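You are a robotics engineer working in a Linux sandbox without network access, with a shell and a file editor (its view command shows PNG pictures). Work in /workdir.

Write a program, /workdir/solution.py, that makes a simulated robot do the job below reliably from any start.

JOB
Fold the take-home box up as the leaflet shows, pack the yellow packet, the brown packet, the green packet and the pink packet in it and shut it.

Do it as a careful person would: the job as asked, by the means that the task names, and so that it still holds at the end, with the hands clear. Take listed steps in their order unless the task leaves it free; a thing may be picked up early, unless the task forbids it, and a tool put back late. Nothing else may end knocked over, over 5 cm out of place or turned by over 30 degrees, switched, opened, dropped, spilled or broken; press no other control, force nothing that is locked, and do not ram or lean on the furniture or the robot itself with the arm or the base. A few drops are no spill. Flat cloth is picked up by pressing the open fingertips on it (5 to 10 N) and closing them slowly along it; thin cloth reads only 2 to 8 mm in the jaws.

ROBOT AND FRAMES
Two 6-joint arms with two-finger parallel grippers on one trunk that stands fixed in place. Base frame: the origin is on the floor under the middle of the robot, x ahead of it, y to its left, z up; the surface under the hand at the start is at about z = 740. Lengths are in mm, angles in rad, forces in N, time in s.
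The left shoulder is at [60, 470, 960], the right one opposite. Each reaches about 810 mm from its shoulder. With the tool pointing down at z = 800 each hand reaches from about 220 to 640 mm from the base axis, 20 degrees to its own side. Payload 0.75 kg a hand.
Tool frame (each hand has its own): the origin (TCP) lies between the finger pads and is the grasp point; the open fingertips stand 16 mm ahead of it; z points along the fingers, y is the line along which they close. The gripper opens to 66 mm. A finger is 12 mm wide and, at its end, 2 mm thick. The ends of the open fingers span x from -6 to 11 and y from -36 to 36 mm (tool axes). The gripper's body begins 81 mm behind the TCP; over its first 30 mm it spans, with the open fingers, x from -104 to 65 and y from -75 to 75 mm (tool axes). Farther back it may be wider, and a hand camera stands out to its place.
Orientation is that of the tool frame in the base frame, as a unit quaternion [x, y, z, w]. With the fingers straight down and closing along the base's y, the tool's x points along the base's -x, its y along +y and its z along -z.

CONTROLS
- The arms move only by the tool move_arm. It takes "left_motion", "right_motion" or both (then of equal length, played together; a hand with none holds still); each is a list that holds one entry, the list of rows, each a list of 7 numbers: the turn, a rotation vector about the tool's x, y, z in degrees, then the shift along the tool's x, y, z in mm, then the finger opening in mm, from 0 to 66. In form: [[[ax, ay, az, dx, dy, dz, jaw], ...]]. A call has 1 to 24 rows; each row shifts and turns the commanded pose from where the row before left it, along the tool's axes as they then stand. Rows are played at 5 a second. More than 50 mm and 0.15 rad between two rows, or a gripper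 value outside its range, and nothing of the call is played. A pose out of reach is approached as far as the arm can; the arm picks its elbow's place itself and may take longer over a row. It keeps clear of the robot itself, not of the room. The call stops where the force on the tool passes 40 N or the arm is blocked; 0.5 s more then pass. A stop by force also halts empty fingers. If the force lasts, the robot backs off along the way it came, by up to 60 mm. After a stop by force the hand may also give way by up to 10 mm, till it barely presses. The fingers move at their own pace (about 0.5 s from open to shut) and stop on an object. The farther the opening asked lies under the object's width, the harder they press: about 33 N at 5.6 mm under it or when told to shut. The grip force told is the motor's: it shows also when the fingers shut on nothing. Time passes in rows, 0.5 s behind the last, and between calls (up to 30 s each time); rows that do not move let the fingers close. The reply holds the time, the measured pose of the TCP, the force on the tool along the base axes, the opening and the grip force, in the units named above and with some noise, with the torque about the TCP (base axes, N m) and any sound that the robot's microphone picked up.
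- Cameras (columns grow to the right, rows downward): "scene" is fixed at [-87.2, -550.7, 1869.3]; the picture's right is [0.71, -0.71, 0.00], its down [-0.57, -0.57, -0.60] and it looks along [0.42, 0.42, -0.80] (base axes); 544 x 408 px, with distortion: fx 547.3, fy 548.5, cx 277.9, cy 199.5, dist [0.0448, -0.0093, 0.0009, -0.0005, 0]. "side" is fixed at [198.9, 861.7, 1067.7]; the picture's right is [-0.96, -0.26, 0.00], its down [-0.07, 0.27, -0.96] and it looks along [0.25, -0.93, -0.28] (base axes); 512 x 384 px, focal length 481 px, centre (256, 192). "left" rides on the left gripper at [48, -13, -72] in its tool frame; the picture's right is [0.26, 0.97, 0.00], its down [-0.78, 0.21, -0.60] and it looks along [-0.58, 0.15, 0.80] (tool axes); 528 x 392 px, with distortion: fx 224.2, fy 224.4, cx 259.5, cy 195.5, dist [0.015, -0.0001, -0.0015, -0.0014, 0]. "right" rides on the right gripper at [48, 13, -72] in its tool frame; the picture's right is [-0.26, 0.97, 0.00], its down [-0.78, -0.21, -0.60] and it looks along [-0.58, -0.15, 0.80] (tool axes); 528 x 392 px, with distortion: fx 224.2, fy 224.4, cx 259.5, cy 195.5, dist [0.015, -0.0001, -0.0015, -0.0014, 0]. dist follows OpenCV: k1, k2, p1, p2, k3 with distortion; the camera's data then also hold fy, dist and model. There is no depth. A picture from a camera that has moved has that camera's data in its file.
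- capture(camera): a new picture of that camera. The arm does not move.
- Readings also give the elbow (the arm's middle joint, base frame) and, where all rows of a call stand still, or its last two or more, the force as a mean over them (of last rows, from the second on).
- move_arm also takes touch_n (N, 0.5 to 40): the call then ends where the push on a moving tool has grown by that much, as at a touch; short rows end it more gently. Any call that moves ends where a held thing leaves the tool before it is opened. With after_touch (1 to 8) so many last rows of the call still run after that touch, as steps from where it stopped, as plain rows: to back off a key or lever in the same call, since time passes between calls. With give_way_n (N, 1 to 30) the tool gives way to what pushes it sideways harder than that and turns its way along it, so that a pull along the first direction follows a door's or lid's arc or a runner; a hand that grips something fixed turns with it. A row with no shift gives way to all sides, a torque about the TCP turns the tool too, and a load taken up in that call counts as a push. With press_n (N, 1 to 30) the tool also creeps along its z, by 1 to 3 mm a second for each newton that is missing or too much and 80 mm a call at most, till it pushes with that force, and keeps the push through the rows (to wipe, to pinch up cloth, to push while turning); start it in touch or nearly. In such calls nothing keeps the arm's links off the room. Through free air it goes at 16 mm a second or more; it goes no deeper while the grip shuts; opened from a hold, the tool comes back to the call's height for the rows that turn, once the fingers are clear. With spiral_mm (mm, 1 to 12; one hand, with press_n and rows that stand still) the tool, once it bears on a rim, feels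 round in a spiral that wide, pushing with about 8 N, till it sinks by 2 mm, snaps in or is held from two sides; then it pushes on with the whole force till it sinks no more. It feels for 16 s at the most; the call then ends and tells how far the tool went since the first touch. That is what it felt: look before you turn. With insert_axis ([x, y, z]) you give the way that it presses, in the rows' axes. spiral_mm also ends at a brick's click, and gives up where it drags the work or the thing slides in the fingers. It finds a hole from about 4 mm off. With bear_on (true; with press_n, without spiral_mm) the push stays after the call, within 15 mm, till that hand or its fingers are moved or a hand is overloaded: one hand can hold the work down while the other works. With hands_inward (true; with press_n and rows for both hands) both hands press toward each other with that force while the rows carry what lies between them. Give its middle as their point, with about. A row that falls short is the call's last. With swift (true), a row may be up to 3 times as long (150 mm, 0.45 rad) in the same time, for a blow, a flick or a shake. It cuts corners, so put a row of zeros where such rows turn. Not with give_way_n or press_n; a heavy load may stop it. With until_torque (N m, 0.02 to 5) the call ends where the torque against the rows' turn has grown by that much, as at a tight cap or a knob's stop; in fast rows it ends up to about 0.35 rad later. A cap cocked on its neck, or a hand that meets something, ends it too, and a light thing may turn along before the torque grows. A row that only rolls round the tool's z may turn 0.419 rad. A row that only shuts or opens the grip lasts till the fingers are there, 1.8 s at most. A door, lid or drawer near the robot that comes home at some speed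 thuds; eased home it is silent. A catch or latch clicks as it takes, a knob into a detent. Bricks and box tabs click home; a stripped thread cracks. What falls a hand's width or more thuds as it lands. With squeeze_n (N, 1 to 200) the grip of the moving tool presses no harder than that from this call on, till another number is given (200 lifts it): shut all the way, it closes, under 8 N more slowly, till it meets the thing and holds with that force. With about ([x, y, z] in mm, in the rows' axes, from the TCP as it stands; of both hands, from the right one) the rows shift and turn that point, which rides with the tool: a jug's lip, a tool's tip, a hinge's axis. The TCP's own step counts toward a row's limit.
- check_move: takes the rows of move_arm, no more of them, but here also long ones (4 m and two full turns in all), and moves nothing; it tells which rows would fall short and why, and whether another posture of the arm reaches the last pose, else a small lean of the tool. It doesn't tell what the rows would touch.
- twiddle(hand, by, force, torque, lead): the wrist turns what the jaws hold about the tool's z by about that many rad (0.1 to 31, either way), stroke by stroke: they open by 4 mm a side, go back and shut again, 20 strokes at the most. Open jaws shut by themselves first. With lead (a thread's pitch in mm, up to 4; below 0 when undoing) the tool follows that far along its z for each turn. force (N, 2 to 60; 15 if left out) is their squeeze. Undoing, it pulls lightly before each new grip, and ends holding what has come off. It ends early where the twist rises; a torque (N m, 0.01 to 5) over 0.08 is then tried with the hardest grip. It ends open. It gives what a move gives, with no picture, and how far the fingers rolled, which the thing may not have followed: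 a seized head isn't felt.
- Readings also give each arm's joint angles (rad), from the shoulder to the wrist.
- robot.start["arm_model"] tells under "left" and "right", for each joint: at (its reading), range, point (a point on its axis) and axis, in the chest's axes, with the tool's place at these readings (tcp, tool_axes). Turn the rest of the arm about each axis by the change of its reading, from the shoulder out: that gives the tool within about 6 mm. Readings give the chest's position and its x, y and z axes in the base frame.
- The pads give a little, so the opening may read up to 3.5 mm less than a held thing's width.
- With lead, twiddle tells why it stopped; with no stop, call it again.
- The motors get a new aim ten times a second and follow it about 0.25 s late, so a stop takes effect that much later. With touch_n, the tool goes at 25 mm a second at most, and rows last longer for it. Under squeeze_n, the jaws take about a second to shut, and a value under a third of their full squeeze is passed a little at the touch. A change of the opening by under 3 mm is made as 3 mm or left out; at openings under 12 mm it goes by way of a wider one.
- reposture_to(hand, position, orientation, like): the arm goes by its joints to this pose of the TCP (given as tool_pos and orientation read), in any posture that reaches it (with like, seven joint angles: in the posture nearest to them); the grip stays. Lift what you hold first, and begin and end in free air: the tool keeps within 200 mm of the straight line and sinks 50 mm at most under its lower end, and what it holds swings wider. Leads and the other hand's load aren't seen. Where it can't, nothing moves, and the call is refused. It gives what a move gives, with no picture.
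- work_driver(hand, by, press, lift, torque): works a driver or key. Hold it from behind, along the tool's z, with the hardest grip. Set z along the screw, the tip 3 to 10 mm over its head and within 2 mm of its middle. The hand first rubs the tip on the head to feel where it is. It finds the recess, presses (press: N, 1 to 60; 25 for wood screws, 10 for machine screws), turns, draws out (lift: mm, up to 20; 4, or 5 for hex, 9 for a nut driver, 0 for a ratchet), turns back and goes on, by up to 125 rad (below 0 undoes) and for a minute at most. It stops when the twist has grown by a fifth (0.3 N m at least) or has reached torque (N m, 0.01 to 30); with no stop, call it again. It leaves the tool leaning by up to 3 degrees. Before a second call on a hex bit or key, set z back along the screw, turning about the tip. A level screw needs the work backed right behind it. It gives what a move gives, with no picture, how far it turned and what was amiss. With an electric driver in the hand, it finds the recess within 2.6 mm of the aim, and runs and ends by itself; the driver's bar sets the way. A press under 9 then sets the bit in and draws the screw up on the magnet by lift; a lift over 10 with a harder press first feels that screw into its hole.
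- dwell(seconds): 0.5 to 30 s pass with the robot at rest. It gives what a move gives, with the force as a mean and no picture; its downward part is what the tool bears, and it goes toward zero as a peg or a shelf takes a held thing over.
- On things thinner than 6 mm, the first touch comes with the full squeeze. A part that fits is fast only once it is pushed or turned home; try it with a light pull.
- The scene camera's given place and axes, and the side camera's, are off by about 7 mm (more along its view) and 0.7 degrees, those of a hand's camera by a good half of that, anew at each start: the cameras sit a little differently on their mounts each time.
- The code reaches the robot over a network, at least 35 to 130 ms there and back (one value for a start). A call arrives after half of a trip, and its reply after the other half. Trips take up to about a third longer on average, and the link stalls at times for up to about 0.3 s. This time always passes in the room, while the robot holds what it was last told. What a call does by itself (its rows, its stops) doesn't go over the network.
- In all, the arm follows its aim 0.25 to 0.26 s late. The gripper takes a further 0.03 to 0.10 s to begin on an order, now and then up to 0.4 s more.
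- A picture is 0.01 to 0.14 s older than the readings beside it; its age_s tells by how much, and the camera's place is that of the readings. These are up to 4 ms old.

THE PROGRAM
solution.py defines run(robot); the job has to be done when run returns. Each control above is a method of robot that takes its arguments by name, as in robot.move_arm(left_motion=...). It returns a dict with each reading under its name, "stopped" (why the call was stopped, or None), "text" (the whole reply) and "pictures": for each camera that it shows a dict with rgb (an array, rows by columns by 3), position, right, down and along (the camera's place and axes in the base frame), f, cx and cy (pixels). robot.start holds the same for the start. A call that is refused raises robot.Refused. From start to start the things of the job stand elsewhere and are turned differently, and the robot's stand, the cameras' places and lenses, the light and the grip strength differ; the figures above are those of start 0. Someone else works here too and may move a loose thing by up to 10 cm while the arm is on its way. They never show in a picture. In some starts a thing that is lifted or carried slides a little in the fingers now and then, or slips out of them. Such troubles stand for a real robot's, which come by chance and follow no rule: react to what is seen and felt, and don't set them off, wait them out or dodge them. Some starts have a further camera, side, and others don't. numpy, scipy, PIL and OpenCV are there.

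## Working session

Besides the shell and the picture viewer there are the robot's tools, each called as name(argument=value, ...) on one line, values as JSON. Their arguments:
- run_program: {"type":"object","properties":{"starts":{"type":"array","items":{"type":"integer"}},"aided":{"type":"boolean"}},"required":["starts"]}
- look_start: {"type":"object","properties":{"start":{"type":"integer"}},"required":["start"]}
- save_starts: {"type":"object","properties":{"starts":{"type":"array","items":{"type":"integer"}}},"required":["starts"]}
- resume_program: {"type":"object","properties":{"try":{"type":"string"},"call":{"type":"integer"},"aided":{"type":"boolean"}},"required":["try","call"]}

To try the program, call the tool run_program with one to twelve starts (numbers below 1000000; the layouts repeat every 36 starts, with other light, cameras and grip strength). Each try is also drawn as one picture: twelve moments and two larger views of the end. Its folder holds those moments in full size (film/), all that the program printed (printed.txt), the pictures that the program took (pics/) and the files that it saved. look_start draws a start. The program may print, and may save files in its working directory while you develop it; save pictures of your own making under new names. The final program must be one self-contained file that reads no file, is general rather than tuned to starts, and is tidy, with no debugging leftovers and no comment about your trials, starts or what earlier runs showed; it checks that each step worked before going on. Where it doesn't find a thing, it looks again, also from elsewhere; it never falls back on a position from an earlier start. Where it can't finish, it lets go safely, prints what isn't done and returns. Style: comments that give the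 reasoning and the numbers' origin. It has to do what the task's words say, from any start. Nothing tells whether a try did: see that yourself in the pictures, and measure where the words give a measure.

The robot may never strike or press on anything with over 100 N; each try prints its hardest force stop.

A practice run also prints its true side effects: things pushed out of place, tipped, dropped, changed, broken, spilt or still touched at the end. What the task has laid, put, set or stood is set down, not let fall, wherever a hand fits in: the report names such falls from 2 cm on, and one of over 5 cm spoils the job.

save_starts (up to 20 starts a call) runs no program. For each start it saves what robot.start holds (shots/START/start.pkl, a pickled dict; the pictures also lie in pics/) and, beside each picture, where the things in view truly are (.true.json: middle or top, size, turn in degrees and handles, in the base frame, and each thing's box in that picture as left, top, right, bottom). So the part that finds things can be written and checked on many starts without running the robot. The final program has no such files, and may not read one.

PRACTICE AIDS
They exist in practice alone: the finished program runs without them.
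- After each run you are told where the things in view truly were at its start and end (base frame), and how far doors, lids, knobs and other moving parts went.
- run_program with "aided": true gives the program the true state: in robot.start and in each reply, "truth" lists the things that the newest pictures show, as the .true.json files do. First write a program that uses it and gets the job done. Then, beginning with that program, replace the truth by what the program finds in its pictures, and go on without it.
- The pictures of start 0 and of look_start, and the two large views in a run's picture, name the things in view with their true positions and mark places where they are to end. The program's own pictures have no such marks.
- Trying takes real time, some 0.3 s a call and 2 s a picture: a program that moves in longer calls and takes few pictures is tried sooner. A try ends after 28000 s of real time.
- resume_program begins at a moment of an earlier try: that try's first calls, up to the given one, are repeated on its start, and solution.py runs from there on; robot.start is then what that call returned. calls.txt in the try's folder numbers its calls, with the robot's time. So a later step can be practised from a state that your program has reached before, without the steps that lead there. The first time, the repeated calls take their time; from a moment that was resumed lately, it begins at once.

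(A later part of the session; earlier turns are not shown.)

```bash
cd /workdir; cat dev/b2.py
```

```text
import pickle
np.set_printoptions(suppress=True, linewidth=200, precision=1)
SHORT={'left side':'ns','right side':'fs','left front ear':'nfe','right front ear':'ffe','left back ear':'nbe','right back ear':'fbe','front wall':'fw','wall top':'wt','inner wall':'iw','back wall':'bw','lid':'lid','left lid wing':'nw','right lid wing':'fwg','lid flap':'fl'}
U,V=vec(1,0,0),vec(0,1,0); Z0=np.zeros(3)
def tool(lean,az,roll=180): return rz(az)@ry(lean)@np.diag([1.,-1,-1])@rz(roll)
def arc(e,n,th):
    a=np.radians(th); return e*np.cos(a)+n*np.sin(a), -e*np.sin(a)+n*np.cos(a)
def finger(R,out,jaw,xc=0): return R@vec(xc,np.sign(R[:,1]@out)*jaw/2,0)
def bulge(R,out,n,h):
    sg=np.sign(R[:,1]@out)
    return max((R@vec(x,y*sg,-k))@n for k in(0,h) for x in(-5-.4*k,5+.25*k) for y in(.07*k,1.5+.42*k))
def low(R): return 5*np.sign(-R[2,0])*(abs(R[2,0])>.03)
class Rig:
    strict=True
    def __init__(s, robot):
        s.robot=robot; s.L=Arm('left',robot.start); s.R=Arm('right',robot.start); s.n=0; s.ang={}; s.tr=None; s.piv={}; s.fresh=[]; s.pk=[]
    def save(s,name): pickle.dump({k:(v.__dict__ if k in 'LR' else v) for k,v in s.__dict__.items() if k!='robot'},open(name+'.pkl','wb')); print('SAVED',name,'call',s.n)
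    def take(s,r):
        s.n+=1
        if 'left_joint angles' in r: s.L.read(r); s.R.read(r); s.t=r['clock']
        s.fresh=[]; s.pk=[]
        for x in r.get('truth') or []:
            n=x['name'].replace('take-home box','').strip()
            if n in SHORT: s.ang[SHORT[n]]=x['now']; s.fresh.append(SHORT[n]); s.piv[SHORT[n]]=x
            if n=='': s.tr=x
            if n=='packet': s.pk.append(x)
        if 'lid' in s.fresh and 'bw' not in s.fresh and s.tr: x=s.B(np.array(s.piv['lid']['pivot'])); s.ang['bw']=np.degrees(np.arctan2(x[2]-1.5,x[1]-86.5)); s.fresh.append('bw')
        m=[l[:150] for l in r.get('text','').split('\n') if any(w in l for w in('sound','click','thud','heard','reach','stopped in')) and not l.startswith('clock')]
        if m: print('  !!',m[:2])
        return r
    def play(s,paths,still=1,learn=False,**kw):
        g=(99,)
        for i in range(max(len(p) for p in paths.values())):
            H=[handpts(a,*(paths[a][min(i,len(paths[a])-1)][:3] if a in paths else (*a.pose(),a.width))) for a in(s.L,s.R)]
            if np.linalg.norm(H[0]['rail'][0]-H[1]['rail'][0])<330: g=min(g,gap(*H)+(i,))
        if g[0]<10: print('  GAP',g)
        G={a:a.rows(p) for a,p in paths.items()}; n=max(len(g) for g in G.values()); rows={a:[] for a in G}
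        for i in range(n):
            k=max(len(g[i]) for g in G.values() if i<len(g))
            for a,g in G.items():
                x=g[i] if i<len(g) else []
                rows[a]+=x+[[0]*6+[(x or rows[a])[-1][6]]]*(k-len(x))
        for a in G: rows[a]+=[[0]*6+[rows[a][-1][6]]]*still
        for i in range(0,len(rows[a]),24):
            r=s.take(s.robot.move_arm(**{a.name+'_motion':[v[i:i+24]] for a,v in rows.items()},**kw))
            if r['stopped']:
                for a in G: a.resync()
                if s.strict: s.tell('STOP',s.L,s.R); raise SystemExit('stopped')
                return r
        if learn:
            for a in G: a.learn()
        return r
    def path(s,a,pts,step=40):
        out=[]; last=(*a.aim,a.jaw,a.push)
        for p in pts:
            p=tuple(p)+(None,)*(4-len(p))
            out+=a.line(s.W(p[0]),None if p[1] is None else s.Rb@p[1],p[2],step,push=Z0 if p[3] is None else s.Rb@p[3],start=last); last=out[-1]
        return out
    def go(s,a,*pts,step=40,**kw): return s.play({a:s.path(a,pts,step)},**kw)
    def fly(s,a,p,R,jaw=None): return s.play({a:a.swing(s.W(p),s.Rb@R,jaw)},learn=True)
    def wait(s,t): return s.take(s.robot.dwell(seconds=t))
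    def snap(s,*c):
        for x in c: r=s.take(s.robot.capture(camera=x))
        return r
    def W(s,p): return s.Rb@p+s.pb
    def B(s,p): return s.Rb.T@(p-s.pb)
    def at(s,a): p,R=a.pose(); return s.B(p),s.Rb.T@R
    def setbox(s,x,y,yaw): s.pb=vec(x,y,TABLE); s.Rb=rot([0,0,yaw])
    def rebox(s):
        P=s.piv; ys=[np.arctan2(*np.subtract(P[b]['pivot'],P[a]['pivot'])[1::-1]) for a,b in [('ns','fs')] if a in s.fresh and b in s.fresh]
        s.setbox(*s.tr['centre'][:2],ys[0] if ys else np.radians(s.tr['yaw']))
    def tell(s,tag,*arms):
        print('%-7s t%.0f'%(tag,s.t),*[f"{a.name[0].upper()}{s.B(a.pose()[0]).round()} d{(s.B(a.pose()[0])-s.B(a.aim[0])).round(1)} F{(s.Rb.T@a.force).round()} w{a.width:.0f}".replace('. ',' ').replace('.]',']') for a in arms],s.tr and 'box %d %d %d %d/%d'%(*s.tr['centre'],s.tr['yaw'],s.tr['tilt']),' '.join(f'{k}={s.ang[k]:.0f}' for k in SHORT.values() if k in s.fresh and abs(s.ang[k])>=1 and k in getattr(s,'show',SHORT.values())))
    def hold(s,a,u,v,R,f=20,jaw=0):
        p=vec(u,v,3)-R[:,0]*low(R)
        s.fly(a,p+UP*80,R,jaw); s.go(a,(p+UP*12,),step=20,learn=True); s.go(a,(p,),(p,R,jaw,-UP*f),step=6); a.holding=True
    def unhold(s,a,h=80):
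        a.holding=False; p=s.B(a.aim[0]); s.go(a,(p,),(p+UP*h,),step=25)
    def prise(s,a,h,o,e,L,R,N=14,T=5.5,top=42):
        off=finger(R,e,66,low(R)); p=o+e*L-UP*1.5-off
        s.fly(a,p+e*8+UP*70,R,66); s.go(a,(p+e*8+UP*10,),step=20,learn=True)
        s.go(a,(p+e*8,R,66,-UP*2),step=5)
        dz=np.clip(s.at(a)[0][2]-p[2]-.5,-2,4); p=p+UP*dz; off=off-UP*dz; hp=h.push.copy(); a.heavy=True
        s.go(a,(p,R,66,-e*5-UP*3),step=3,still=0)
        s.play({a:s.path(a,[(p,R,66,-e*15*k-UP*3) for k in(.6,1)]),h:[(*h.aim,h.jaw,hp+s.Rb@e*N*.55*k) for k in(.6,1)]}); s.tell('load %.1f'%dz,a); a.heavy=False
        P=[]
        for th,t in [(0,-.3),(.5,0),(1,0),(2,.2),(3,.3),(4.5,.4),(6,.5),(8,.6),(10,.7),(14,.8),(18,.9),(22,1),(26,1),(30,1),(34,1),(38,1),(42,1.1)]:
            d,m=arc(e,UP,th*top/42); P.append((o+d*L-m*1.5-off,R,66,-d*np.interp(th,[8,18],[14,N])+m*T*t))
        s.go(a,*P,still=0); s.tell('lifted',a); err=s.at(a)[0]-P[-1][0]
        s.play({a:s.path(a,[(P[-1][0]+e*12,),(p+e*8+UP*30,)]),h:[(*h.aim,h.jaw,hp)]})
        return err@-e<10 and err[2]>-12
    def bend(s,a,o,e,L,R,ths,T=6,lap=8):
        P=[]; b=np.arcsin((-np.sign(R[:,1]@e)*R[:,1])[2])+.07
        for th in ths:
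            d,m=arc(e,UP,th); c=o+d*L-m*1.5; jaw=np.interp(th,[40,90],[66,16]); late=th>=90-np.degrees(b)
            p=c-d*lap if late else c-(UP*np.cos(b)+e*np.sin(b))*lap
            P.append((p-finger(R,e,jaw),R,jaw,m*T*L/(L-lap*late)-d*max(0,(60-th)/10)))
        s.go(a,*P,still=2); return P[-1]
    def reached(s,a,o,e):
        p,R=s.at(a); x=p+finger(R,e,a.width)-o
        return np.degrees(np.arctan2(x@UP,x@e)+1.5/np.hypot(x@UP,x@e))
    def side(s,sg,top=149):
        L,R=s.L,s.R; e=U*sg; RL=ry(7*sg)@tool(15 if sg<0 else 30,90)
        for k in range(4):
            s.rebox(); v=s.at(R)[0][1]+17; ok=s.prise(L,R,vec(91.5*sg,v,1.5),e,43.5,RL,top=36); s.rebox(); s.tell('prised')
            if abs(s.ang['fs' if sg>0 else 'ns'])>=8: break
        else: raise SystemExit('no lift')
        o=vec(91.5*sg,v+22,1.5); off=finger(RL,e,66)
        s.go(L,(o+e*52+UP*25-off,),(o+e*50+UP*5-off,),step=12)
        p,_,jaw,f=s.bend(L,o,e,43.5,RL,[25,35,45,55,65,75,90,105,120,135,top-8,top])
        for k in range(6):
            a=s.reached(L,o,e)
            if a>top-2: break
            f=f+arc(e,UP,top)[1]*min(5,(top-a)*.6); s.go(L,(p,RL,jaw,f),still=2)
        s.wait(2); s.tell('over %.0f'%s.reached(L,o,e),L)
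        off=finger(RL,e,16); s.go(L,*[(o+arc(e,UP,t)[0]*42-off,) for t in np.linspace(top,85,4)],(o+e*10+UP*70-off,)); s.tell('rest',L)
    def ear(s,a,su,sv,R,top=146,side=84):
        e=U*su; d,m=arc(e,UP,side); o=vec(91.5*su,83.2*sv,1.5); P=[]
        for th in np.r_[-50,-30,-10,np.arange(10,top-8,15),top]:
            dd,mm=arc(V*sv,m,th); z=np.interp(th,[60,110],[15,27]); jaw=np.interp(th,[100,130],[42,0]); p=o+d*z+dd*np.interp(th,[60,110],[38,32])
            P.append((p-finger(R,e,jaw)-mm*(1.5+bulge(R,e,mm,41-z)),R,jaw,mm*1.0*(th>-20)))
        s.fly(a,P[0][0]+UP*60,R,42); s.go(a,(P[0][0],),step=15,learn=True)
        s.go(a,*P); s.wait(1.5); s.tell('ear',a); p=P[-1][0]
        s.go(a,(p-mm*5+UP*5,),(p-mm*8+UP*30,),(p+UP*55,))
    def upright(s,a,sg,v,R):
        e=U*sg; off=finger(R,e,30); p=vec(91.5*sg,v,30)-off
        s.fly(a,p+e*25+UP*50,R,30); s.go(a,(p+e*22,),step=20,learn=True); s.go(a,(p+e*8,),(p-e*0,R,30,-e*.5),step=5,still=3); s.tell('upright',a)
        s.go(a,(p+e*8,),(p+e*8+UP*50,),step=25)
def load(robot,path):
    s=Rig.__new__(Rig); s.__dict__.update(pickle.load(open('/workdir/runs/'+path+'.pkl','rb'))); s.robot=robot
    for k in 'LR': a=Arm.__new__(Arm); a.__dict__.update(s.__dict__[k]); s.__dict__[k]=a
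    return s
def fresh(robot,start=20):
    s=Rig(robot); C=pickle.load(open('/workdir/v/cal.pkl','rb'))
    for a in (s.L,s.R): a.cal=C[start,a.name]; a.cal[14]+=2 if a is s.R else -.5; a.aim=a.pose()
    s.setbox(392,44,.0682); s.t=0
    return s
def tv(lean,side=15): return rx(lean)@ry(-side)@np.diag([-1.,1,-1])
def front_up(s,u=0):
    L,R=s.L,s.R; e=-V; o=vec(u,-86.5,1.5)
    for k in range(3):
        s.rebox()
        if s.prise(R,L,o,e,89.7,tv(8),N=10,T=2.5,top=40): break
    else: raise SystemExit('no lift')
    s.tell('prised',R); s.rebox(); Rt=tv(14); off=finger(Rt,e,66)
    s.go(R,(o+e*98+UP*30-off,Rt),(o+e*97+UP*5-off,),step=12); P=[]
    for th in range(10,105,12):
        d,m=arc(e,UP,th); P.append((o+d*89.7-m*1.5-arc(e,UP,max(th,72))[0]*11-off,Rt,66,m*3-d*max(0,(60-th)/12)))
    s.go(R,*P,still=8); s.tell('bent',R); s.go(R,(P[-1][0]+UP*25+e*5,)); s.tell('rest',R)
def roll(s,u=0,th0=12):
    L,R=s.L,s.R; e=-V; o=vec(u,-86.5,1.5); Rt=tv(42,10); f=arc(e,UP,71)[0]
    s.go(R,(o+e*85+UP*105,None,0),(o+e*80+UP*60,Rt,0),learn=True); P=[]
    for th in (45,60,75,90):
        d,m=arc(e,UP,th); P.append((o+d*89.7-m*3-(f if th<71 else d)*11,Rt,0,m*3))
    s.go(R,*P); s.tell('up',R); P=[]
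    for ph,lam,jaw in[(90,42,0),(105,42,12),(120,42,28),(135,42,41),(150,36,46),(165,28,45),(180,20,42),(195,14,39),(210,8,35),(225,4,31),(240,0,24),(255,0,17),(270,0,9)]:
        d,m=arc(e,UP,ph); c=o+UP*43.1-V*1.5+arc(e,UP,min(ph,180))[0]*6.7; Rt=tv(lam,10)
        P.append((c+d*29-m*2.5-finger(Rt,V,jaw),Rt,jaw,vec(0,np.interp(ph,[90,120,150,180],[3,3.5,2,0]),m[2]*8)))
    s.go(R,*P[:4]); s.tell('135',R); s.go(R,*P[4:7]); s.tell('180',R); s.go(R,*P[7:10]); s.tell('225',R); s.go(R,*P[10:]); s.tell('270',R)
    s.go(R,(P[-1][0],None,2),still=4); s.tell('pinch',R); s.snap('scene'); s.save('c')
    s.go(R,(P[-1][0],None,25),(P[-1][0]+UP*70,)); s.tell('free',R)
def trial(a,path):
    q,err=a.posture(*path[0][:2]); worst=err; top=0
    for p in path:
        q,err=a.solve(p[0],p[1],q); worst=max(worst,err); top=max(top,abs(q[5]))
    return worst,top
def twist(s,a,su,sv,e0=-15,top=150,side=88,r=36):
    d,m=arc(U*su,UP,side); o=vec(91.5*su,83.2*sv,1.5)
    def at(th,sg): dd,mm=arc(V*sv,m,th); return o+d*27+dd*r,axes(-d,sg*mm)
    ths=np.linspace(e0,top,12)
    T={sg:trial(a,[(s.W(at(t,sg)[0]),s.Rb@at(t,sg)[1]) for t in ths]) for sg in(1,-1)}; sg=min(T,key=lambda k:T[k][0]+3*T[k][1]); print('twist',su,sv,np.round(T[sg],1))
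    p,R=at(e0,sg); s.fly(a,p+UP*55,R,56); s.go(a,(p,),step=15,learn=True); s.go(a,(p,R,0),still=3); s.tell('pinch',a)
    s.go(a,*[at(t,sg) for t in ths[1:]]); s.wait(2.5); s.tell('ear',a)
    s.go(a,*[at(t,sg) for t in np.linspace(top,98,5)[1:]],still=0); p,R=at(98,sg); s.go(a,(p,R,24),still=2); s.go(a,(p+UP*50,),step=20); s.tell('free')
def drag(s,x,y,yaw,f=7):
    L,R=s.L,s.R; H={L:(0,200,tool(15,110)),R:(0,-30,tool(25,-110))}
    for a,(u,v,Rt) in H.items(): s.hold(a,u,v,Rt,f=f); a.holding=False
    x0,y0,w0=*s.pb[:2],logrot(s.Rb)[2]; n=int(max(np.hypot(x-x0,y-y0),abs(yaw-w0)*200)/6)+1; P={a:[] for a in H}; loc={a:s.B(a.aim[0]) for a in H}; last={a:a.aim[0] for a in H}
    for k in range(1,n+1):
        t=k/n; s.setbox(x0+(x-x0)*t,y0+(y-y0)*t,w0+(yaw-w0)*t)
        for a in H:
            p=s.W(loc[a]); P[a].append((p,a.aim[1],0,-UP*f+unit(p-last[a])*f*.45)); last[a]=p
    s.play(P); s.tell('dragged',L,R)
    s.play({a:s.path(a,[(loc[a],),(loc[a]+UP*60,)]) for a in H}); s.snap('scene'); s.rebox(); s.tell('drag end')
def side2(s,sg,top=158):
    L,R=s.L,s.R; e=U*sg; RL=ry(7*sg)@tool(15 if sg<0 else 30,90)
    for k in range(4):
        s.rebox(); v=s.at(R)[0][1]+17; s.prise(L,R,vec(91.5*sg,v,1.5),e,43.5,RL,top=38); s.rebox(); s.tell('prised')
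        if abs(s.ang['fs' if sg>0 else 'ns'])>=8: break
    else: raise SystemExit('no lift')
    o=vec(91.5*sg,v+22,1.5); off=finger(RL,e,66); hp=R.push.copy()
    s.play({L:s.path(L,[(o+e*52+UP*25-off,),(o+e*50+UP*5-off,)],12),R:[(*R.aim,0,hp)]})
    s.play({L:s.path(L,[(o+e*44+UP*4-off,)],12),R:[(*R.aim,0,hp+s.Rb@e*4-UP*4)]},still=0)
    p,_,jaw,f=s.bend(L,o,e,43.5,RL,[25,35,45,55,65,75,90,105,120,135,top-12,top-6,top])
    for k in range(6):
        a=s.reached(L,o,e)
        if a>top-2: break
        f=f+arc(e,UP,top)[1]*min(5,(top-a)*.6); s.go(L,(p,RL,jaw,f),still=2)
    s.wait(2); s.tell('over %.0f'%s.reached(L,o,e),L,R)
    off=finger(RL,e,16); s.play({L:s.path(L,[(o+arc(e,UP,t)[0]*42-off,) for t in np.linspace(top,85,4)]+[(o+e*10+UP*70-off,)]),R:[(*R.aim,0,hp)]}); s.tell('rest',L)
def prise2(s,a,h,o,e,L,R,N=14,T=5.5,top=44):
    off=finger(R,e,66,low(R)); p=o+e*L-UP*1.5-off
    s.fly(a,p+e*8+UP*70,R,66); s.go(a,(p+e*8+UP*10,),step=20,learn=True)
    s.go(a,(p+e*8,R,66,-UP*2),step=5)
    dz=np.clip(s.at(a)[0][2]-p[2]-.5,-2,4); p=p+UP*dz; off=off-UP*dz; hp=h.push.copy(); a.heavy=True
    s.go(a,(p,R,66,-e*5-UP*3),step=3,still=0)
    s.play({a:s.path(a,[(p,R,66,-e*15*k-UP*3) for k in(.6,1)]),h:[(*h.aim,h.jaw,hp+s.Rb@e*N*.55*k) for k in(.6,1)]}); s.tell('load %.1f'%dz,a); a.heavy=False
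    def wp(th,t): d,m=arc(e,UP,th); return (o+d*L-m*1.5-off,R,66,-d*np.interp(th,[8,18],[14,N])+m*t)
    s.go(a,*[wp(th*top/42,T*t) for th,t in [(0,-.3),(.5,0),(1,0),(2,.2),(3,.3),(4.5,.4),(6,.5),(8,.6),(10,.7),(14,.8),(18,.9),(22,1),(26,1),(30,1),(34,1),(38,1)]],still=0); t=T
    for k in range(4):
        x=s.at(a)[0]+off-o; th=np.degrees(np.arctan2(x@UP,x@e)+1.5/L); r=np.hypot(x@UP,x@e)
        print('   th %.0f r %.1f'%(th,r-L),end='')
        if th>top-4 or r<L-10: break
        t+=min(2,(top-th)*.15); s.go(a,wp(top,t),still=0)
    s.wait(1); s.tell('lifted',a)
    s.play({a:s.path(a,[(s.B(a.aim[0])+e*12,),(p+e*8+UP*30,)]),h:[(*h.aim,h.jaw,hp)]})
def bend2(s,a,h,o,e,L,R,top,T=6,th0=12):
    hp=h.push.copy(); b=np.arcsin((-np.sign(R[:,1]@e)*R[:,1])[2])+.07; up=UP*np.cos(b)+e*np.sin(b); off=finger(R,e,66,low(R)); lap0=L*np.sin(np.radians(th0))-3
    def wp(th,x=0):
        d,m=arc(e,UP,th); c=o+d*L-m*1.5; jaw=np.interp(th,[40,90],[66,16]); late=th>=90-np.degrees(b); lap=np.interp(th,[50,80],[lap0,9])
        p=c-d*lap if late else c-up*lap
        return (p-finger(R,e,jaw,low(R)*(th<50)),R,jaw,m*(x+T*L/(L-lap*late)*np.clip((th-th0)/18,0,1))-d*np.interp(th,[30,65],[8,0]))
    p=wp(th0)[0]; s.go(a,(p+e*9+UP*22,R),(p+e*7,),step=12)
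    s.play({a:s.path(a,[(p,R,66,-e*2),wp(th0)],4),h:[(*h.aim,h.jaw,hp+s.Rb@e*f) for f in (1,2,4,5)]},still=0)
    s.go(a,*[wp(t) for t in th0+np.array([2,5,9,14,20,27,34,41])],still=0); s.tell('53',a); x=0
    s.go(a,*[wp(t) for t in np.r_[65,80,np.arange(95,top-14,15),top-12,top-6,top]],still=1)
    for k in range(6):
        th=s.reached(a,o,e)
        if th>top-2: break
        x+=min(5,(top-th)*.6); s.go(a,wp(top,x),still=1)
    s.wait(2); s.tell('over %.0f'%s.reached(a,o,e),a,h)
    off=finger(R,e,16); s.play({a:s.path(a,[(o+arc(e,UP,t)[0]*(L-2)-off,) for t in np.linspace(top,85,4)]+[(o+e*10+UP*70-off,)]),h:[(*h.aim,h.jaw,hp)]}); s.tell('rest',a)
def side2(s,sg,top=157):
    L,R=s.L,s.R; e=U*sg; RL=ry(7*sg)@tool(15 if sg<0 else 30,90)
    for k in range(4):
        s.rebox(); v=s.at(R)[0][1]+17; prise2(s,L,R,vec(91.5*sg,v,1.5),e,43.5,RL); s.rebox(); s.tell('prised')
        if abs(s.ang['fs' if sg>0 else 'ns'])>=10: break
    else: raise SystemExit('no lift')
    bend2(s,L,R,vec(91.5*sg,v+18,1.5),e,43.5,RL,top)
def refold(s,a,o,e,L,R,top,T=5,th0=60):
    def wp(th,x=0):
        d,m=arc(e,UP,th); return (o+d*(L-9)-m*1.5-finger(R,e,16),R,16,m*x)
    p=wp(th0)[0]; s.fly(a,p+e*6+UP*50,R,16); s.go(a,(p+e*6,),step=20,learn=True); x=T
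    s.go(a,*[wp(t,T*np.clip((t-80)/60,0,1)) for t in np.r_[np.arange(th0,top-14,15),top-12,top-6,top]],still=1)
    for k in range(6):
        th=s.reached(a,o,e)
        if th>top-2: break
        x+=min(5,(top-th)*.6); s.go(a,wp(top,x),still=1)
    s.wait(2); s.tell('over %.0f'%s.reached(a,o,e),a)
    off=finger(R,e,16); s.go(a,*[(o+arc(e,UP,t)[0]*(L-2)-off,) for t in np.linspace(top,85,4)],(o+e*10+UP*70-off,)); s.tell('rest',a)
def grab_side(s,v=-40):
    R=s.R; Rt=tool(40,-90); p=vec(-91.5,v,30)
    s.fly(R,p+UP*60,Rt,30); s.go(R,(p,),step=20,learn=True); s.go(R,(p,Rt,0),still=2); s.go(R,(p,Rt,0,-UP*10)); R.holding=True
def lid_up(s,top=42):
    L=s.L; o=vec(0,86.5,1.5)
    def at(th):
        d,m=arc(V,UP,th); return o+d*204.5+m*20,tv(7+th*1.1,10),0,m*1.3*(th>0)
    p,Rt=at(0)[:2]; s.fly(L,p+UP*60,Rt,44); s.go(L,(p,),step=20,learn=True); s.go(L,(p,Rt,0),still=2); s.tell('flap',L)
    s.go(L,*[at(t) for t in np.linspace(0,top,9)[1:]]); s.wait(1.5); s.tell('top',L)
    s.go(L,*[at(t) for t in np.linspace(top,18,4)[1:]],still=0); p,Rt=at(18)[:2]; s.go(L,(p,Rt,40),still=2); s.go(L,(p-Rt[:,2]*45,)); s.tell('rest',L)
def lidpose(t):
    d,m=arc(V,UP,min(t,90)); h=vec(0,86.5,1.5)+d*43.3; d,m=arc(V,UP,t); return h+d*163.2,d,m
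def hook(t,lap=35):
    c,d,m=lidpose(t); Rt=tool(42,90); g,n=arc(V,UP,max(62,t)); p=c-m*1.5-g*lap
    return p-n*5*abs(Rt[:,0]@n),Rt,0,m*(1.4 if t<90 else 2)
def shift(s,x,y,yaw):
    L,R=s.L,s.R; Rt=tv(12,12); p=vec(0,-83,30)
    s.go(R,(p+UP*40,tv(0,12),26),(p,),step=20,learn=True); s.go(R,(p,None,0),still=2)
    s.unhold(L,90); s.fly(L,vec(0,200,150),tool(15,100))
    s.setbox(x,y,yaw); s.go(R,(p,tv(0,12),0),step=15,still=2); s.go(R,(p,None,26),still=1); s.go(R,(p+UP*70,)); s.snap('scene'); s.rebox(); s.tell('shifted')
def wing(s,sg,top):
    L,R=s.L,s.R; e=U*sg; RL=ry(7*sg)@tool(15 if sg<0 else 30,90); key='fwg' if sg>0 else 'nw'
    for k in range(3):
        s.rebox(); v=s.at(R)[0][1]+17; prise2(s,L,R,vec(86.8*sg,v,1.5),e,34.2,RL,N=15,T=6.2); s.rebox(); s.tell('prised')
        if abs(s.ang[key])>=10: break
    else: raise SystemExit('no lift')
    bend2(s,L,R,vec(86.8*sg,v+18,1.5),e,34.2,RL,top,T=6.5,th0=14)
def flap(s,top):
    L,R=s.L,s.R; RL=tv(-12,15)
    for k in range(3):
        s.rebox(); u=s.at(R)[0][0]; prise2(s,L,R,vec(u,293,1.5),V,35,RL,N=15,T=6.2); s.rebox(); s.tell('prised')
        if abs(s.ang['fl'])>=10: break
    else: raise SystemExit('no lift')
    bend2(s,L,R,vec(u,293,1.5),V,35,RL,top,T=6.5,th0=14)
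def lid_up2(s,top=62,fl=55):
    L=s.L; o=vec(0,86.5,1.5)
    def at(th):
        d,m=arc(V,UP,th); lean=min(th+fl-90+5,8); f=arc(V,UP,90+lean)[0]
        return o+d*206.5+f*20,tv(lean,10),0,m*1.3*(th>0)
    p,Rt=at(0)[:2]; s.fly(L,p-Rt[:,2]*60,Rt,44); s.go(L,(p,),step=20,learn=True); s.go(L,(p,Rt,0),still=2); s.tell('flap',L)
    s.go(L,*[at(t) for t in np.linspace(0,top,12)[1:]]); s.wait(1.5); s.tell('top',L)
    s.go(L,*[at(t) for t in np.linspace(top,30,4)[1:]],still=0); p,Rt=at(30)[:2]; s.go(L,(p,Rt,40),still=2); s.go(L,(p-Rt[:,2]*45,)); s.tell('rest',L)
def straddle(al,th,lam,f=0,reach=22):
    c,d,m=lidpose(180-al); g,n=arc(V,UP,180-al+th); lo=c+g*reach-n*1.5; Rt=tv(lam,10); y=arc(V,UP,lam)[0]
    jaw=((c-m*1.5-lo)@m)/(y@m)
    return lo+y*jaw/2,Rt,jaw,n*f+m*1.5
def pack(s,c,yaw,u):
    R=s.R; best=None; dst=s.W(vec(u,5,16)); byaw=np.degrees(logrot(s.Rb)[2])
    for az in(yaw%360,(yaw+180)%360):
      for lean in(0,10,20,30,38):
        Rg=tool(lean,az); Rp=tool(lean,byaw-90); src=vec(*c[:2],TABLE+13)
        q,e=R.posture(src,Rg); q2,e2=R.posture(dst,Rp)
        cost=10*(e+e2)+lean*.05+abs(q[5])+abs(q[3])+20*max(0,q[1]-1.1)+20*max(0,q2[1]-1.1)
        if best is None or cost<best[0]: best=cost,Rg,Rp,lean,az,e,e2
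    _,Rg,Rp,*x=best; print('grasp',np.round(x,1)); Rg=s.Rb.T@Rg; Rp=s.Rb.T@Rp; p=s.B(src); d=s.B(dst)
    s.fly(R,p+UP*90,Rg,56); s.go(R,(p+UP*30,),step=30,learn=True); s.snap('right'); s.go(R,(p,),step=15); s.go(R,(p,None,0),still=5,squeeze_n=5); f0=s.wait(.5)['right_mean force'] if 0 else None; s.tell('grip %.1f'%R.grip,R)
    s.go(R,(p+UP*62,),step=20); s.tell('lift',R); s.snap('right')
    s.fly(R,d+UP*60,Rp,0); s.snap('right'); s.go(R,(d+UP*14,),step=15,learn=True); s.go(R,(d,),step=7); s.tell('down',R)
    s.go(R,(d,None,R.width+7),still=3); s.tell('open',R); s.go(R,(d+UP*80,),step=20,squeeze_n=200); s.snap('scene'); s.rebox(); print([(s.B(np.array(k['centre'])).round().tolist(),k['yaw'],k['tilt']) for k in s.pk])
```

```bash
cd /workdir; for f in e10 e11 e12 e14 e16 e18 e19; do echo "#### $f"; cat dev/$f.py; done
```

```text
#### e10
def run(robot):
    s=fresh(robot); L,R=s.L,s.R
    s.snap('scene'); drag(s,392,12,0)
    s.fly(L,vec(0,140,160),tool(15,100))
    s.hold(R,5,-5,tool(35,-85),f=20)
    side2(s,1); side2(s,-1); s.snap('scene'); s.rebox(); s.save('a')
    s.fly(L,vec(0,140,160),tool(15,100)); s.unhold(R,30); s.hold(R,0,-50,tool(35,-90),f=12)
    twist(s,L,1,1); twist(s,L,-1,1)
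    s.fly(L,vec(0,90,110),tool(30,100)); s.unhold(R,90); s.rebox()
    s.fly(R,vec(0,-140,110),tool(15,-110)); s.hold(L,0,45,tool(33,90),f=12); s.snap('scene'); s.rebox()
    twist(s,R,1,-1); twist(s,R,-1,-1)
    s.snap('scene'); s.tell('end'); s.rebox(); s.save('b')
    s.fly(R,vec(0,-150,100),tv(8),66); s.unhold(L,20); s.hold(L,0,38,tool(33,90),f=19); front_up(s); s.save('b2'); roll(s); s.snap('scene','right','left'); s.save('d')
#### e11
def run(robot):
    s=load(robot,'032_start20/c'); L,R=s.L,s.R; s.strict=False
    Rt=tv(0,10); s.go(R,(vec(0,-76,20),Rt,30),still=2); s.tell('open',R)
    s.go(R,(vec(0,-72,10),Rt,36),step=4,still=2); s.tell('low',R)
    for j in (26,20,14,8,0,0):
        s.go(R,(vec(0,-88+max(j,10)/2,10),Rt,j),still=3); s.tell('j%d g%.0f'%(j,R.grip),R)
    s.snap('scene','right'); s.save('c')
    s.go(R,(vec(0,-82,10),Rt,25),(vec(0,-82,80),)); s.tell('free',R); s.snap('scene'); s.save('d')
#### e12
def run(robot):
    s=load(robot,'034_start20/d'); L,R=s.L,s.R; s.strict=False
    def t(tag,r): print(tag,s.at(R)[0].round(1),'w%.1f g%.0f'%(R.width,R.grip),(s.Rb.T@R.force).round(),[s.ang[k] for k in('fw','wt','iw')],'%.1f'%sum(s.ang[k] for k in('fw','wt','iw')),r['stopped'],[l for l in r['text'].split('\n') if 'click' in l])
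    Rt=tv(0,10); s.snap('scene')
    s.go(R,(vec(0,-83,60),Rt,24),learn=True); r=s.go(R,(vec(0,-83,20),Rt,24),step=10); t('down',r)
    r=s.go(R,(vec(0,-83,20),Rt,0),still=4,squeeze_n=12); t('sq',r)
    for z,f in ((19,4),(18,8),(16,10),(14,12),(12,14),(10,16)):
        r=s.go(R,(vec(0,-83,z),Rt,0,-UP*f),still=1); t('dn%d'%f,r)
    s.go(R,(s.at(R)[0],Rt,0)); r=s.go(R,(vec(0,-83,12),Rt,25),still=2,squeeze_n=200); t('open',r)
    s.go(R,(vec(0,-83,70),)); s.snap('scene'); s.save('d')
#### e14
def shift(s,x,y,yaw):
    L,R=s.L,s.R; Rt=tv(12,12); p=vec(0,-83,30)
    s.go(R,(p+UP*40,tv(0,12),26),(p,),step=20,learn=True); s.go(R,(p,None,0),still=2)
    s.unhold(L,90); s.fly(L,vec(0,200,150),tool(15,100))
    s.setbox(x,y,yaw); s.go(R,(p,tv(0,12),0),step=15,still=2); s.go(R,(p,None,26),still=1); s.go(R,(p+UP*70,)); s.snap('scene'); s.rebox(); s.tell('shifted')
def wing(s,sg,top):
    L,R=s.L,s.R; e=U*sg; RL=ry(7*sg)@tool(15 if sg<0 else 30,90); key='fwg' if sg>0 else 'nw'
    for k in range(3):
        s.rebox(); v=s.at(R)[0][1]+17; prise2(s,L,R,vec(86.8*sg,v,1.5),e,34.2,RL,N=15,T=6.2); s.rebox(); s.tell('prised')
        if abs(s.ang[key])>=10: break
    else: raise SystemExit('no lift')
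    bend2(s,L,R,vec(86.8*sg,v+18,1.5),e,34.2,RL,top,T=6.5,th0=14)
def flap(s,top):
    L,R=s.L,s.R; RL=tv(-12,15)
    for k in range(3):
        s.rebox(); u=s.at(R)[0][0]; prise2(s,L,R,vec(u,293,1.5),V,35,RL,N=15,T=6.2); s.rebox(); s.tell('prised')
        if abs(s.ang['fl'])>=10: break
    else: raise SystemExit('no lift')
    bend2(s,L,R,vec(u,293,1.5),V,35,RL,top,T=6.5,th0=14)
def run(robot):
    s=load(robot,'039_start20/d'); L,R=s.L,s.R; s.strict=True
    s.go(R,(vec(0,-81,60),tv(0,10),0),learn=True); s.go(R,(vec(0,-81,48),),(vec(0,-81,46),None,0,-UP*18),step=5,still=2); s.tell('seat',R); s.go(R,(vec(0,-82,70),))
    shift(s,392,-70,0); s.save('e')
    s.hold(R,0,200,tool(36,-92),f=20); s.snap('scene','left')
    wing(s,1,135); s.save('w1'); wing(s,-1,135); s.save('w2'); flap(s,163); s.snap('scene'); s.tell('end'); s.save('f')
#### e16
def lid_up2(s,top=62,fl=55):
    L=s.L; o=vec(0,86.5,1.5)
    def at(th):
        d,m=arc(V,UP,th); lean=min(th+fl-90+5,8); f=arc(V,UP,90+lean)[0]
        return o+d*206.5+f*20,tv(lean,10),0,m*1.3*(th>0)
    p,Rt=at(0)[:2]; s.fly(L,p-Rt[:,2]*60,Rt,44); s.go(L,(p,),step=20,learn=True); s.go(L,(p,Rt,0),still=2); s.tell('flap',L)
    s.go(L,*[at(t) for t in np.linspace(0,top,12)[1:]]); s.wait(1.5); s.tell('top',L)
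    s.go(L,*[at(t) for t in np.linspace(top,30,4)[1:]],still=0); p,Rt=at(30)[:2]; s.go(L,(p,Rt,40),still=2); s.go(L,(p-Rt[:,2]*45,)); s.tell('rest',L)
def run(robot):
    s=load(robot,'040_start20/w2'); L,R=s.L,s.R; s.show=('bw','lid','nw','fwg','fl','nbe','fbe')
    refold(s,L,vec(-86.8,240,1.5),-U,34.2,ry(-7)@tool(15,90),154)
    flap(s,95); s.snap('scene'); s.tell('flap'); s.save('f')
    s.fly(L,vec(0,300,120),tv(0,10)); s.unhold(R,110); s.hold(R,0,0,tool(38,-90),f=14); lid_up2(s); s.snap('scene'); s.tell('rest')
    p,Rt=hook(20)[:2]; s.fly(L,p+V*70+UP*70,Rt,0); s.go(L,(p+V*45-UP*10,),(p+V*5-UP*8,),step=25,learn=True); s.tell('under',L); s.save('g0')
    s.go(L,*[hook(t) for t in range(20,111,6)]); s.wait(2); s.tell('110',L); s.snap('scene')
    s.go(L,*[hook(t)[:3] for t in (95,80,70,60,50,42)]); s.tell('rest',L); s.snap('scene')
    s.unhold(R,110); grab_side(s); s.rebox(); s.save('g')
    s.go(L,*[hook(t) for t in range(50,111,10)]); s.tell('110',L)
    for t in (130,148): s.go(L,hook(t-10,45),hook(t,70)); s.tell(str(t),L)
    R.holding=False; p=s.B(R.aim[0]); s.go(R,(p,None,16),still=1); s.go(R,(p+vec(0,-25,25),),(p+vec(-30,-120,60),)); s.snap('scene'); s.tell('R off',L); s.save('h')
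#### e18
def pack(s,c,yaw,u):
    R=s.R; best=None; dst=s.W(vec(u,5,16)); byaw=np.degrees(logrot(s.Rb)[2])
    for az in(yaw%360,(yaw+180)%360):
      for lean in(0,10,20,30,38):
        Rg=tool(lean,az); Rp=tool(lean,byaw-90); src=vec(*c[:2],TABLE+13)
        q,e=R.posture(src,Rg); q2,e2=R.posture(dst,Rp)
        cost=10*(e+e2)+lean*.05+abs(q[5])+abs(q[3])+20*max(0,q[1]-1.1)+20*max(0,q2[1]-1.1)
        if best is None or cost<best[0]: best=cost,Rg,Rp,lean,az,e,e2
    _,Rg,Rp,*x=best; print('grasp',np.round(x,1)); Rg=s.Rb.T@Rg; Rp=s.Rb.T@Rp; p=s.B(src); d=s.B(dst)
    s.fly(R,p+UP*90,Rg,56); s.go(R,(p+UP*30,),step=30,learn=True); s.snap('right'); s.go(R,(p,),step=15); s.go(R,(p,None,0),still=5,squeeze_n=5); f0=s.wait(.5)['right_mean force'] if 0 else None; s.tell('grip %.1f'%R.grip,R)
    s.go(R,(p+UP*62,),step=20); s.tell('lift',R); s.snap('right')
    s.fly(R,d+UP*60,Rp,0); s.snap('right'); s.go(R,(d+UP*14,),step=15,learn=True); s.go(R,(d,),step=7); s.tell('down',R)
    s.go(R,(d,None,R.width+7),still=3); s.tell('open',R); s.go(R,(d+UP*80,),step=20,squeeze_n=200); s.snap('scene'); s.rebox(); print([(s.B(np.array(k['centre'])).round().tolist(),k['yaw'],k['tilt']) for k in s.pk])
def run(robot):
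    s=load(robot,'044_start20/g0'); L,R=s.L,s.R; s.show=('bw','lid','nw','fwg','fl')
    s.go(L,*[hook(t) for t in range(20,111,6)]); s.wait(2)
    s.go(L,*[hook(t)[:3] for t in (95,80,70,60,50,42)]); s.tell('rest',L); p,Rt=hook(42)[:2]; s.go(L,(p+V*60,),(p+V*80+UP*60,)); s.unhold(R,110); s.rebox()
    for c,yaw,u in[((287,-279),111,57),((634,-286),125,19),((405,-251),139,-19),((524,-243),78,-57)]: pack(s,c,yaw,u)
    s.save('p')
#### e19
def run(robot):
    s=load(robot,'046_start20/p'); L,R=s.L,s.R; s.show=('bw','lid','nw','fwg','fl')
    Rt=tool(42,-90); p=vec(91.5,-40,35); print(trial(R,[(s.W(p),s.Rb@Rt)]))
    s.fly(R,p+UP*60,Rt,24); s.go(R,(p,),step=20,learn=True); s.go(R,(p,Rt,0),still=2); s.go(R,(p,Rt,0,-UP*10)); R.holding=True; s.tell('held',R)
    p,Rt=hook(42)[:2]; s.fly(L,p+V*60+UP*20,Rt,0); s.go(L,(p+V*10-UP*5,),learn=True)
    s.go(L,*[hook(t) for t in range(50,121,10)]); s.tell('120',L)
    s.go(L,*[hook(t,l) for t,l in[(125,48),(131,60),(138,70),(144,78)]]); s.tell('144',L,R)
    R.holding=False; p=s.B(R.aim[0]); s.go(R,(p,None,14),still=1); s.go(R,(p+vec(0,-20,22),),(p+vec(0,-90,45),)); s.tell('R off',L)
    s.go(L,*[hook(t,l) for t,l in[(150,84),(155,88)]]); s.snap('scene'); s.rebox(); s.tell('155',L); s.save('g')
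    if s.ang['lid']<50: return
    p,Rt,j,_=straddle(24,58,12); s.fly(R,p-Rt[:,2]*50-V*20,Rt,j); s.go(R,(p-Rt[:,2]*15,),learn=True); s.go(R,straddle(24,58,12),straddle(20,58,15),step=8); s.tell('R on',R)
    p=s.B(L.aim[0]); Rl=tool(14,90); s.go(L,(p+vec(0,20,25),),(vec(0,110,80),Rl,40)); s.rebox()
    s.go(L,(vec(0,99,12),),step=20,learn=True); s.go(L,(vec(0,95,1),),(vec(0,95,0),Rl,40,-UP*20),step=5); L.holding=True; s.snap('scene'); s.tell('stop',L,R); s.save('h')
    hp=L.push.copy()
    s.play({R:s.path(R,[straddle(20-k*.5,58+k*7,15+k*3,k*1.6) for k in range(1,7)]),L:[(*L.aim,40,hp-s.Rb@V*k) for k in range(1,7)]},still=2); s.tell('in',L,R); s.save('i')
    for al in(15,13,11,9): s.go(R,straddle(al,100,35,9.6)); s.tell(str(al),L,R)
    s.snap('scene'); p,Rt,j,_=straddle(9,100,35)
    s.go(R,(p-V*4,Rt,j+8,-UP*2)); s.tell('eased',L,R)
    s.go(R,(p+UP*25-V*10,Rt,j+8)); s.wait(2); s.snap('scene'); s.tell('off',L,R)
    Rt=tv(25,10); s.go(R,(vec(0,-62,95),Rt,0)); s.go(R,(vec(0,-62,47),),(vec(0,-62,46),Rt,0,-UP*10),step=6,still=3); s.tell('pressed',L,R)
    s.go(R,(vec(0,-62,50),),(vec(0,-70,110),),step=20); s.tell('R up',L,R); s.unhold(L,100); s.wait(15); s.snap('scene','right'); s.tell('later')
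```

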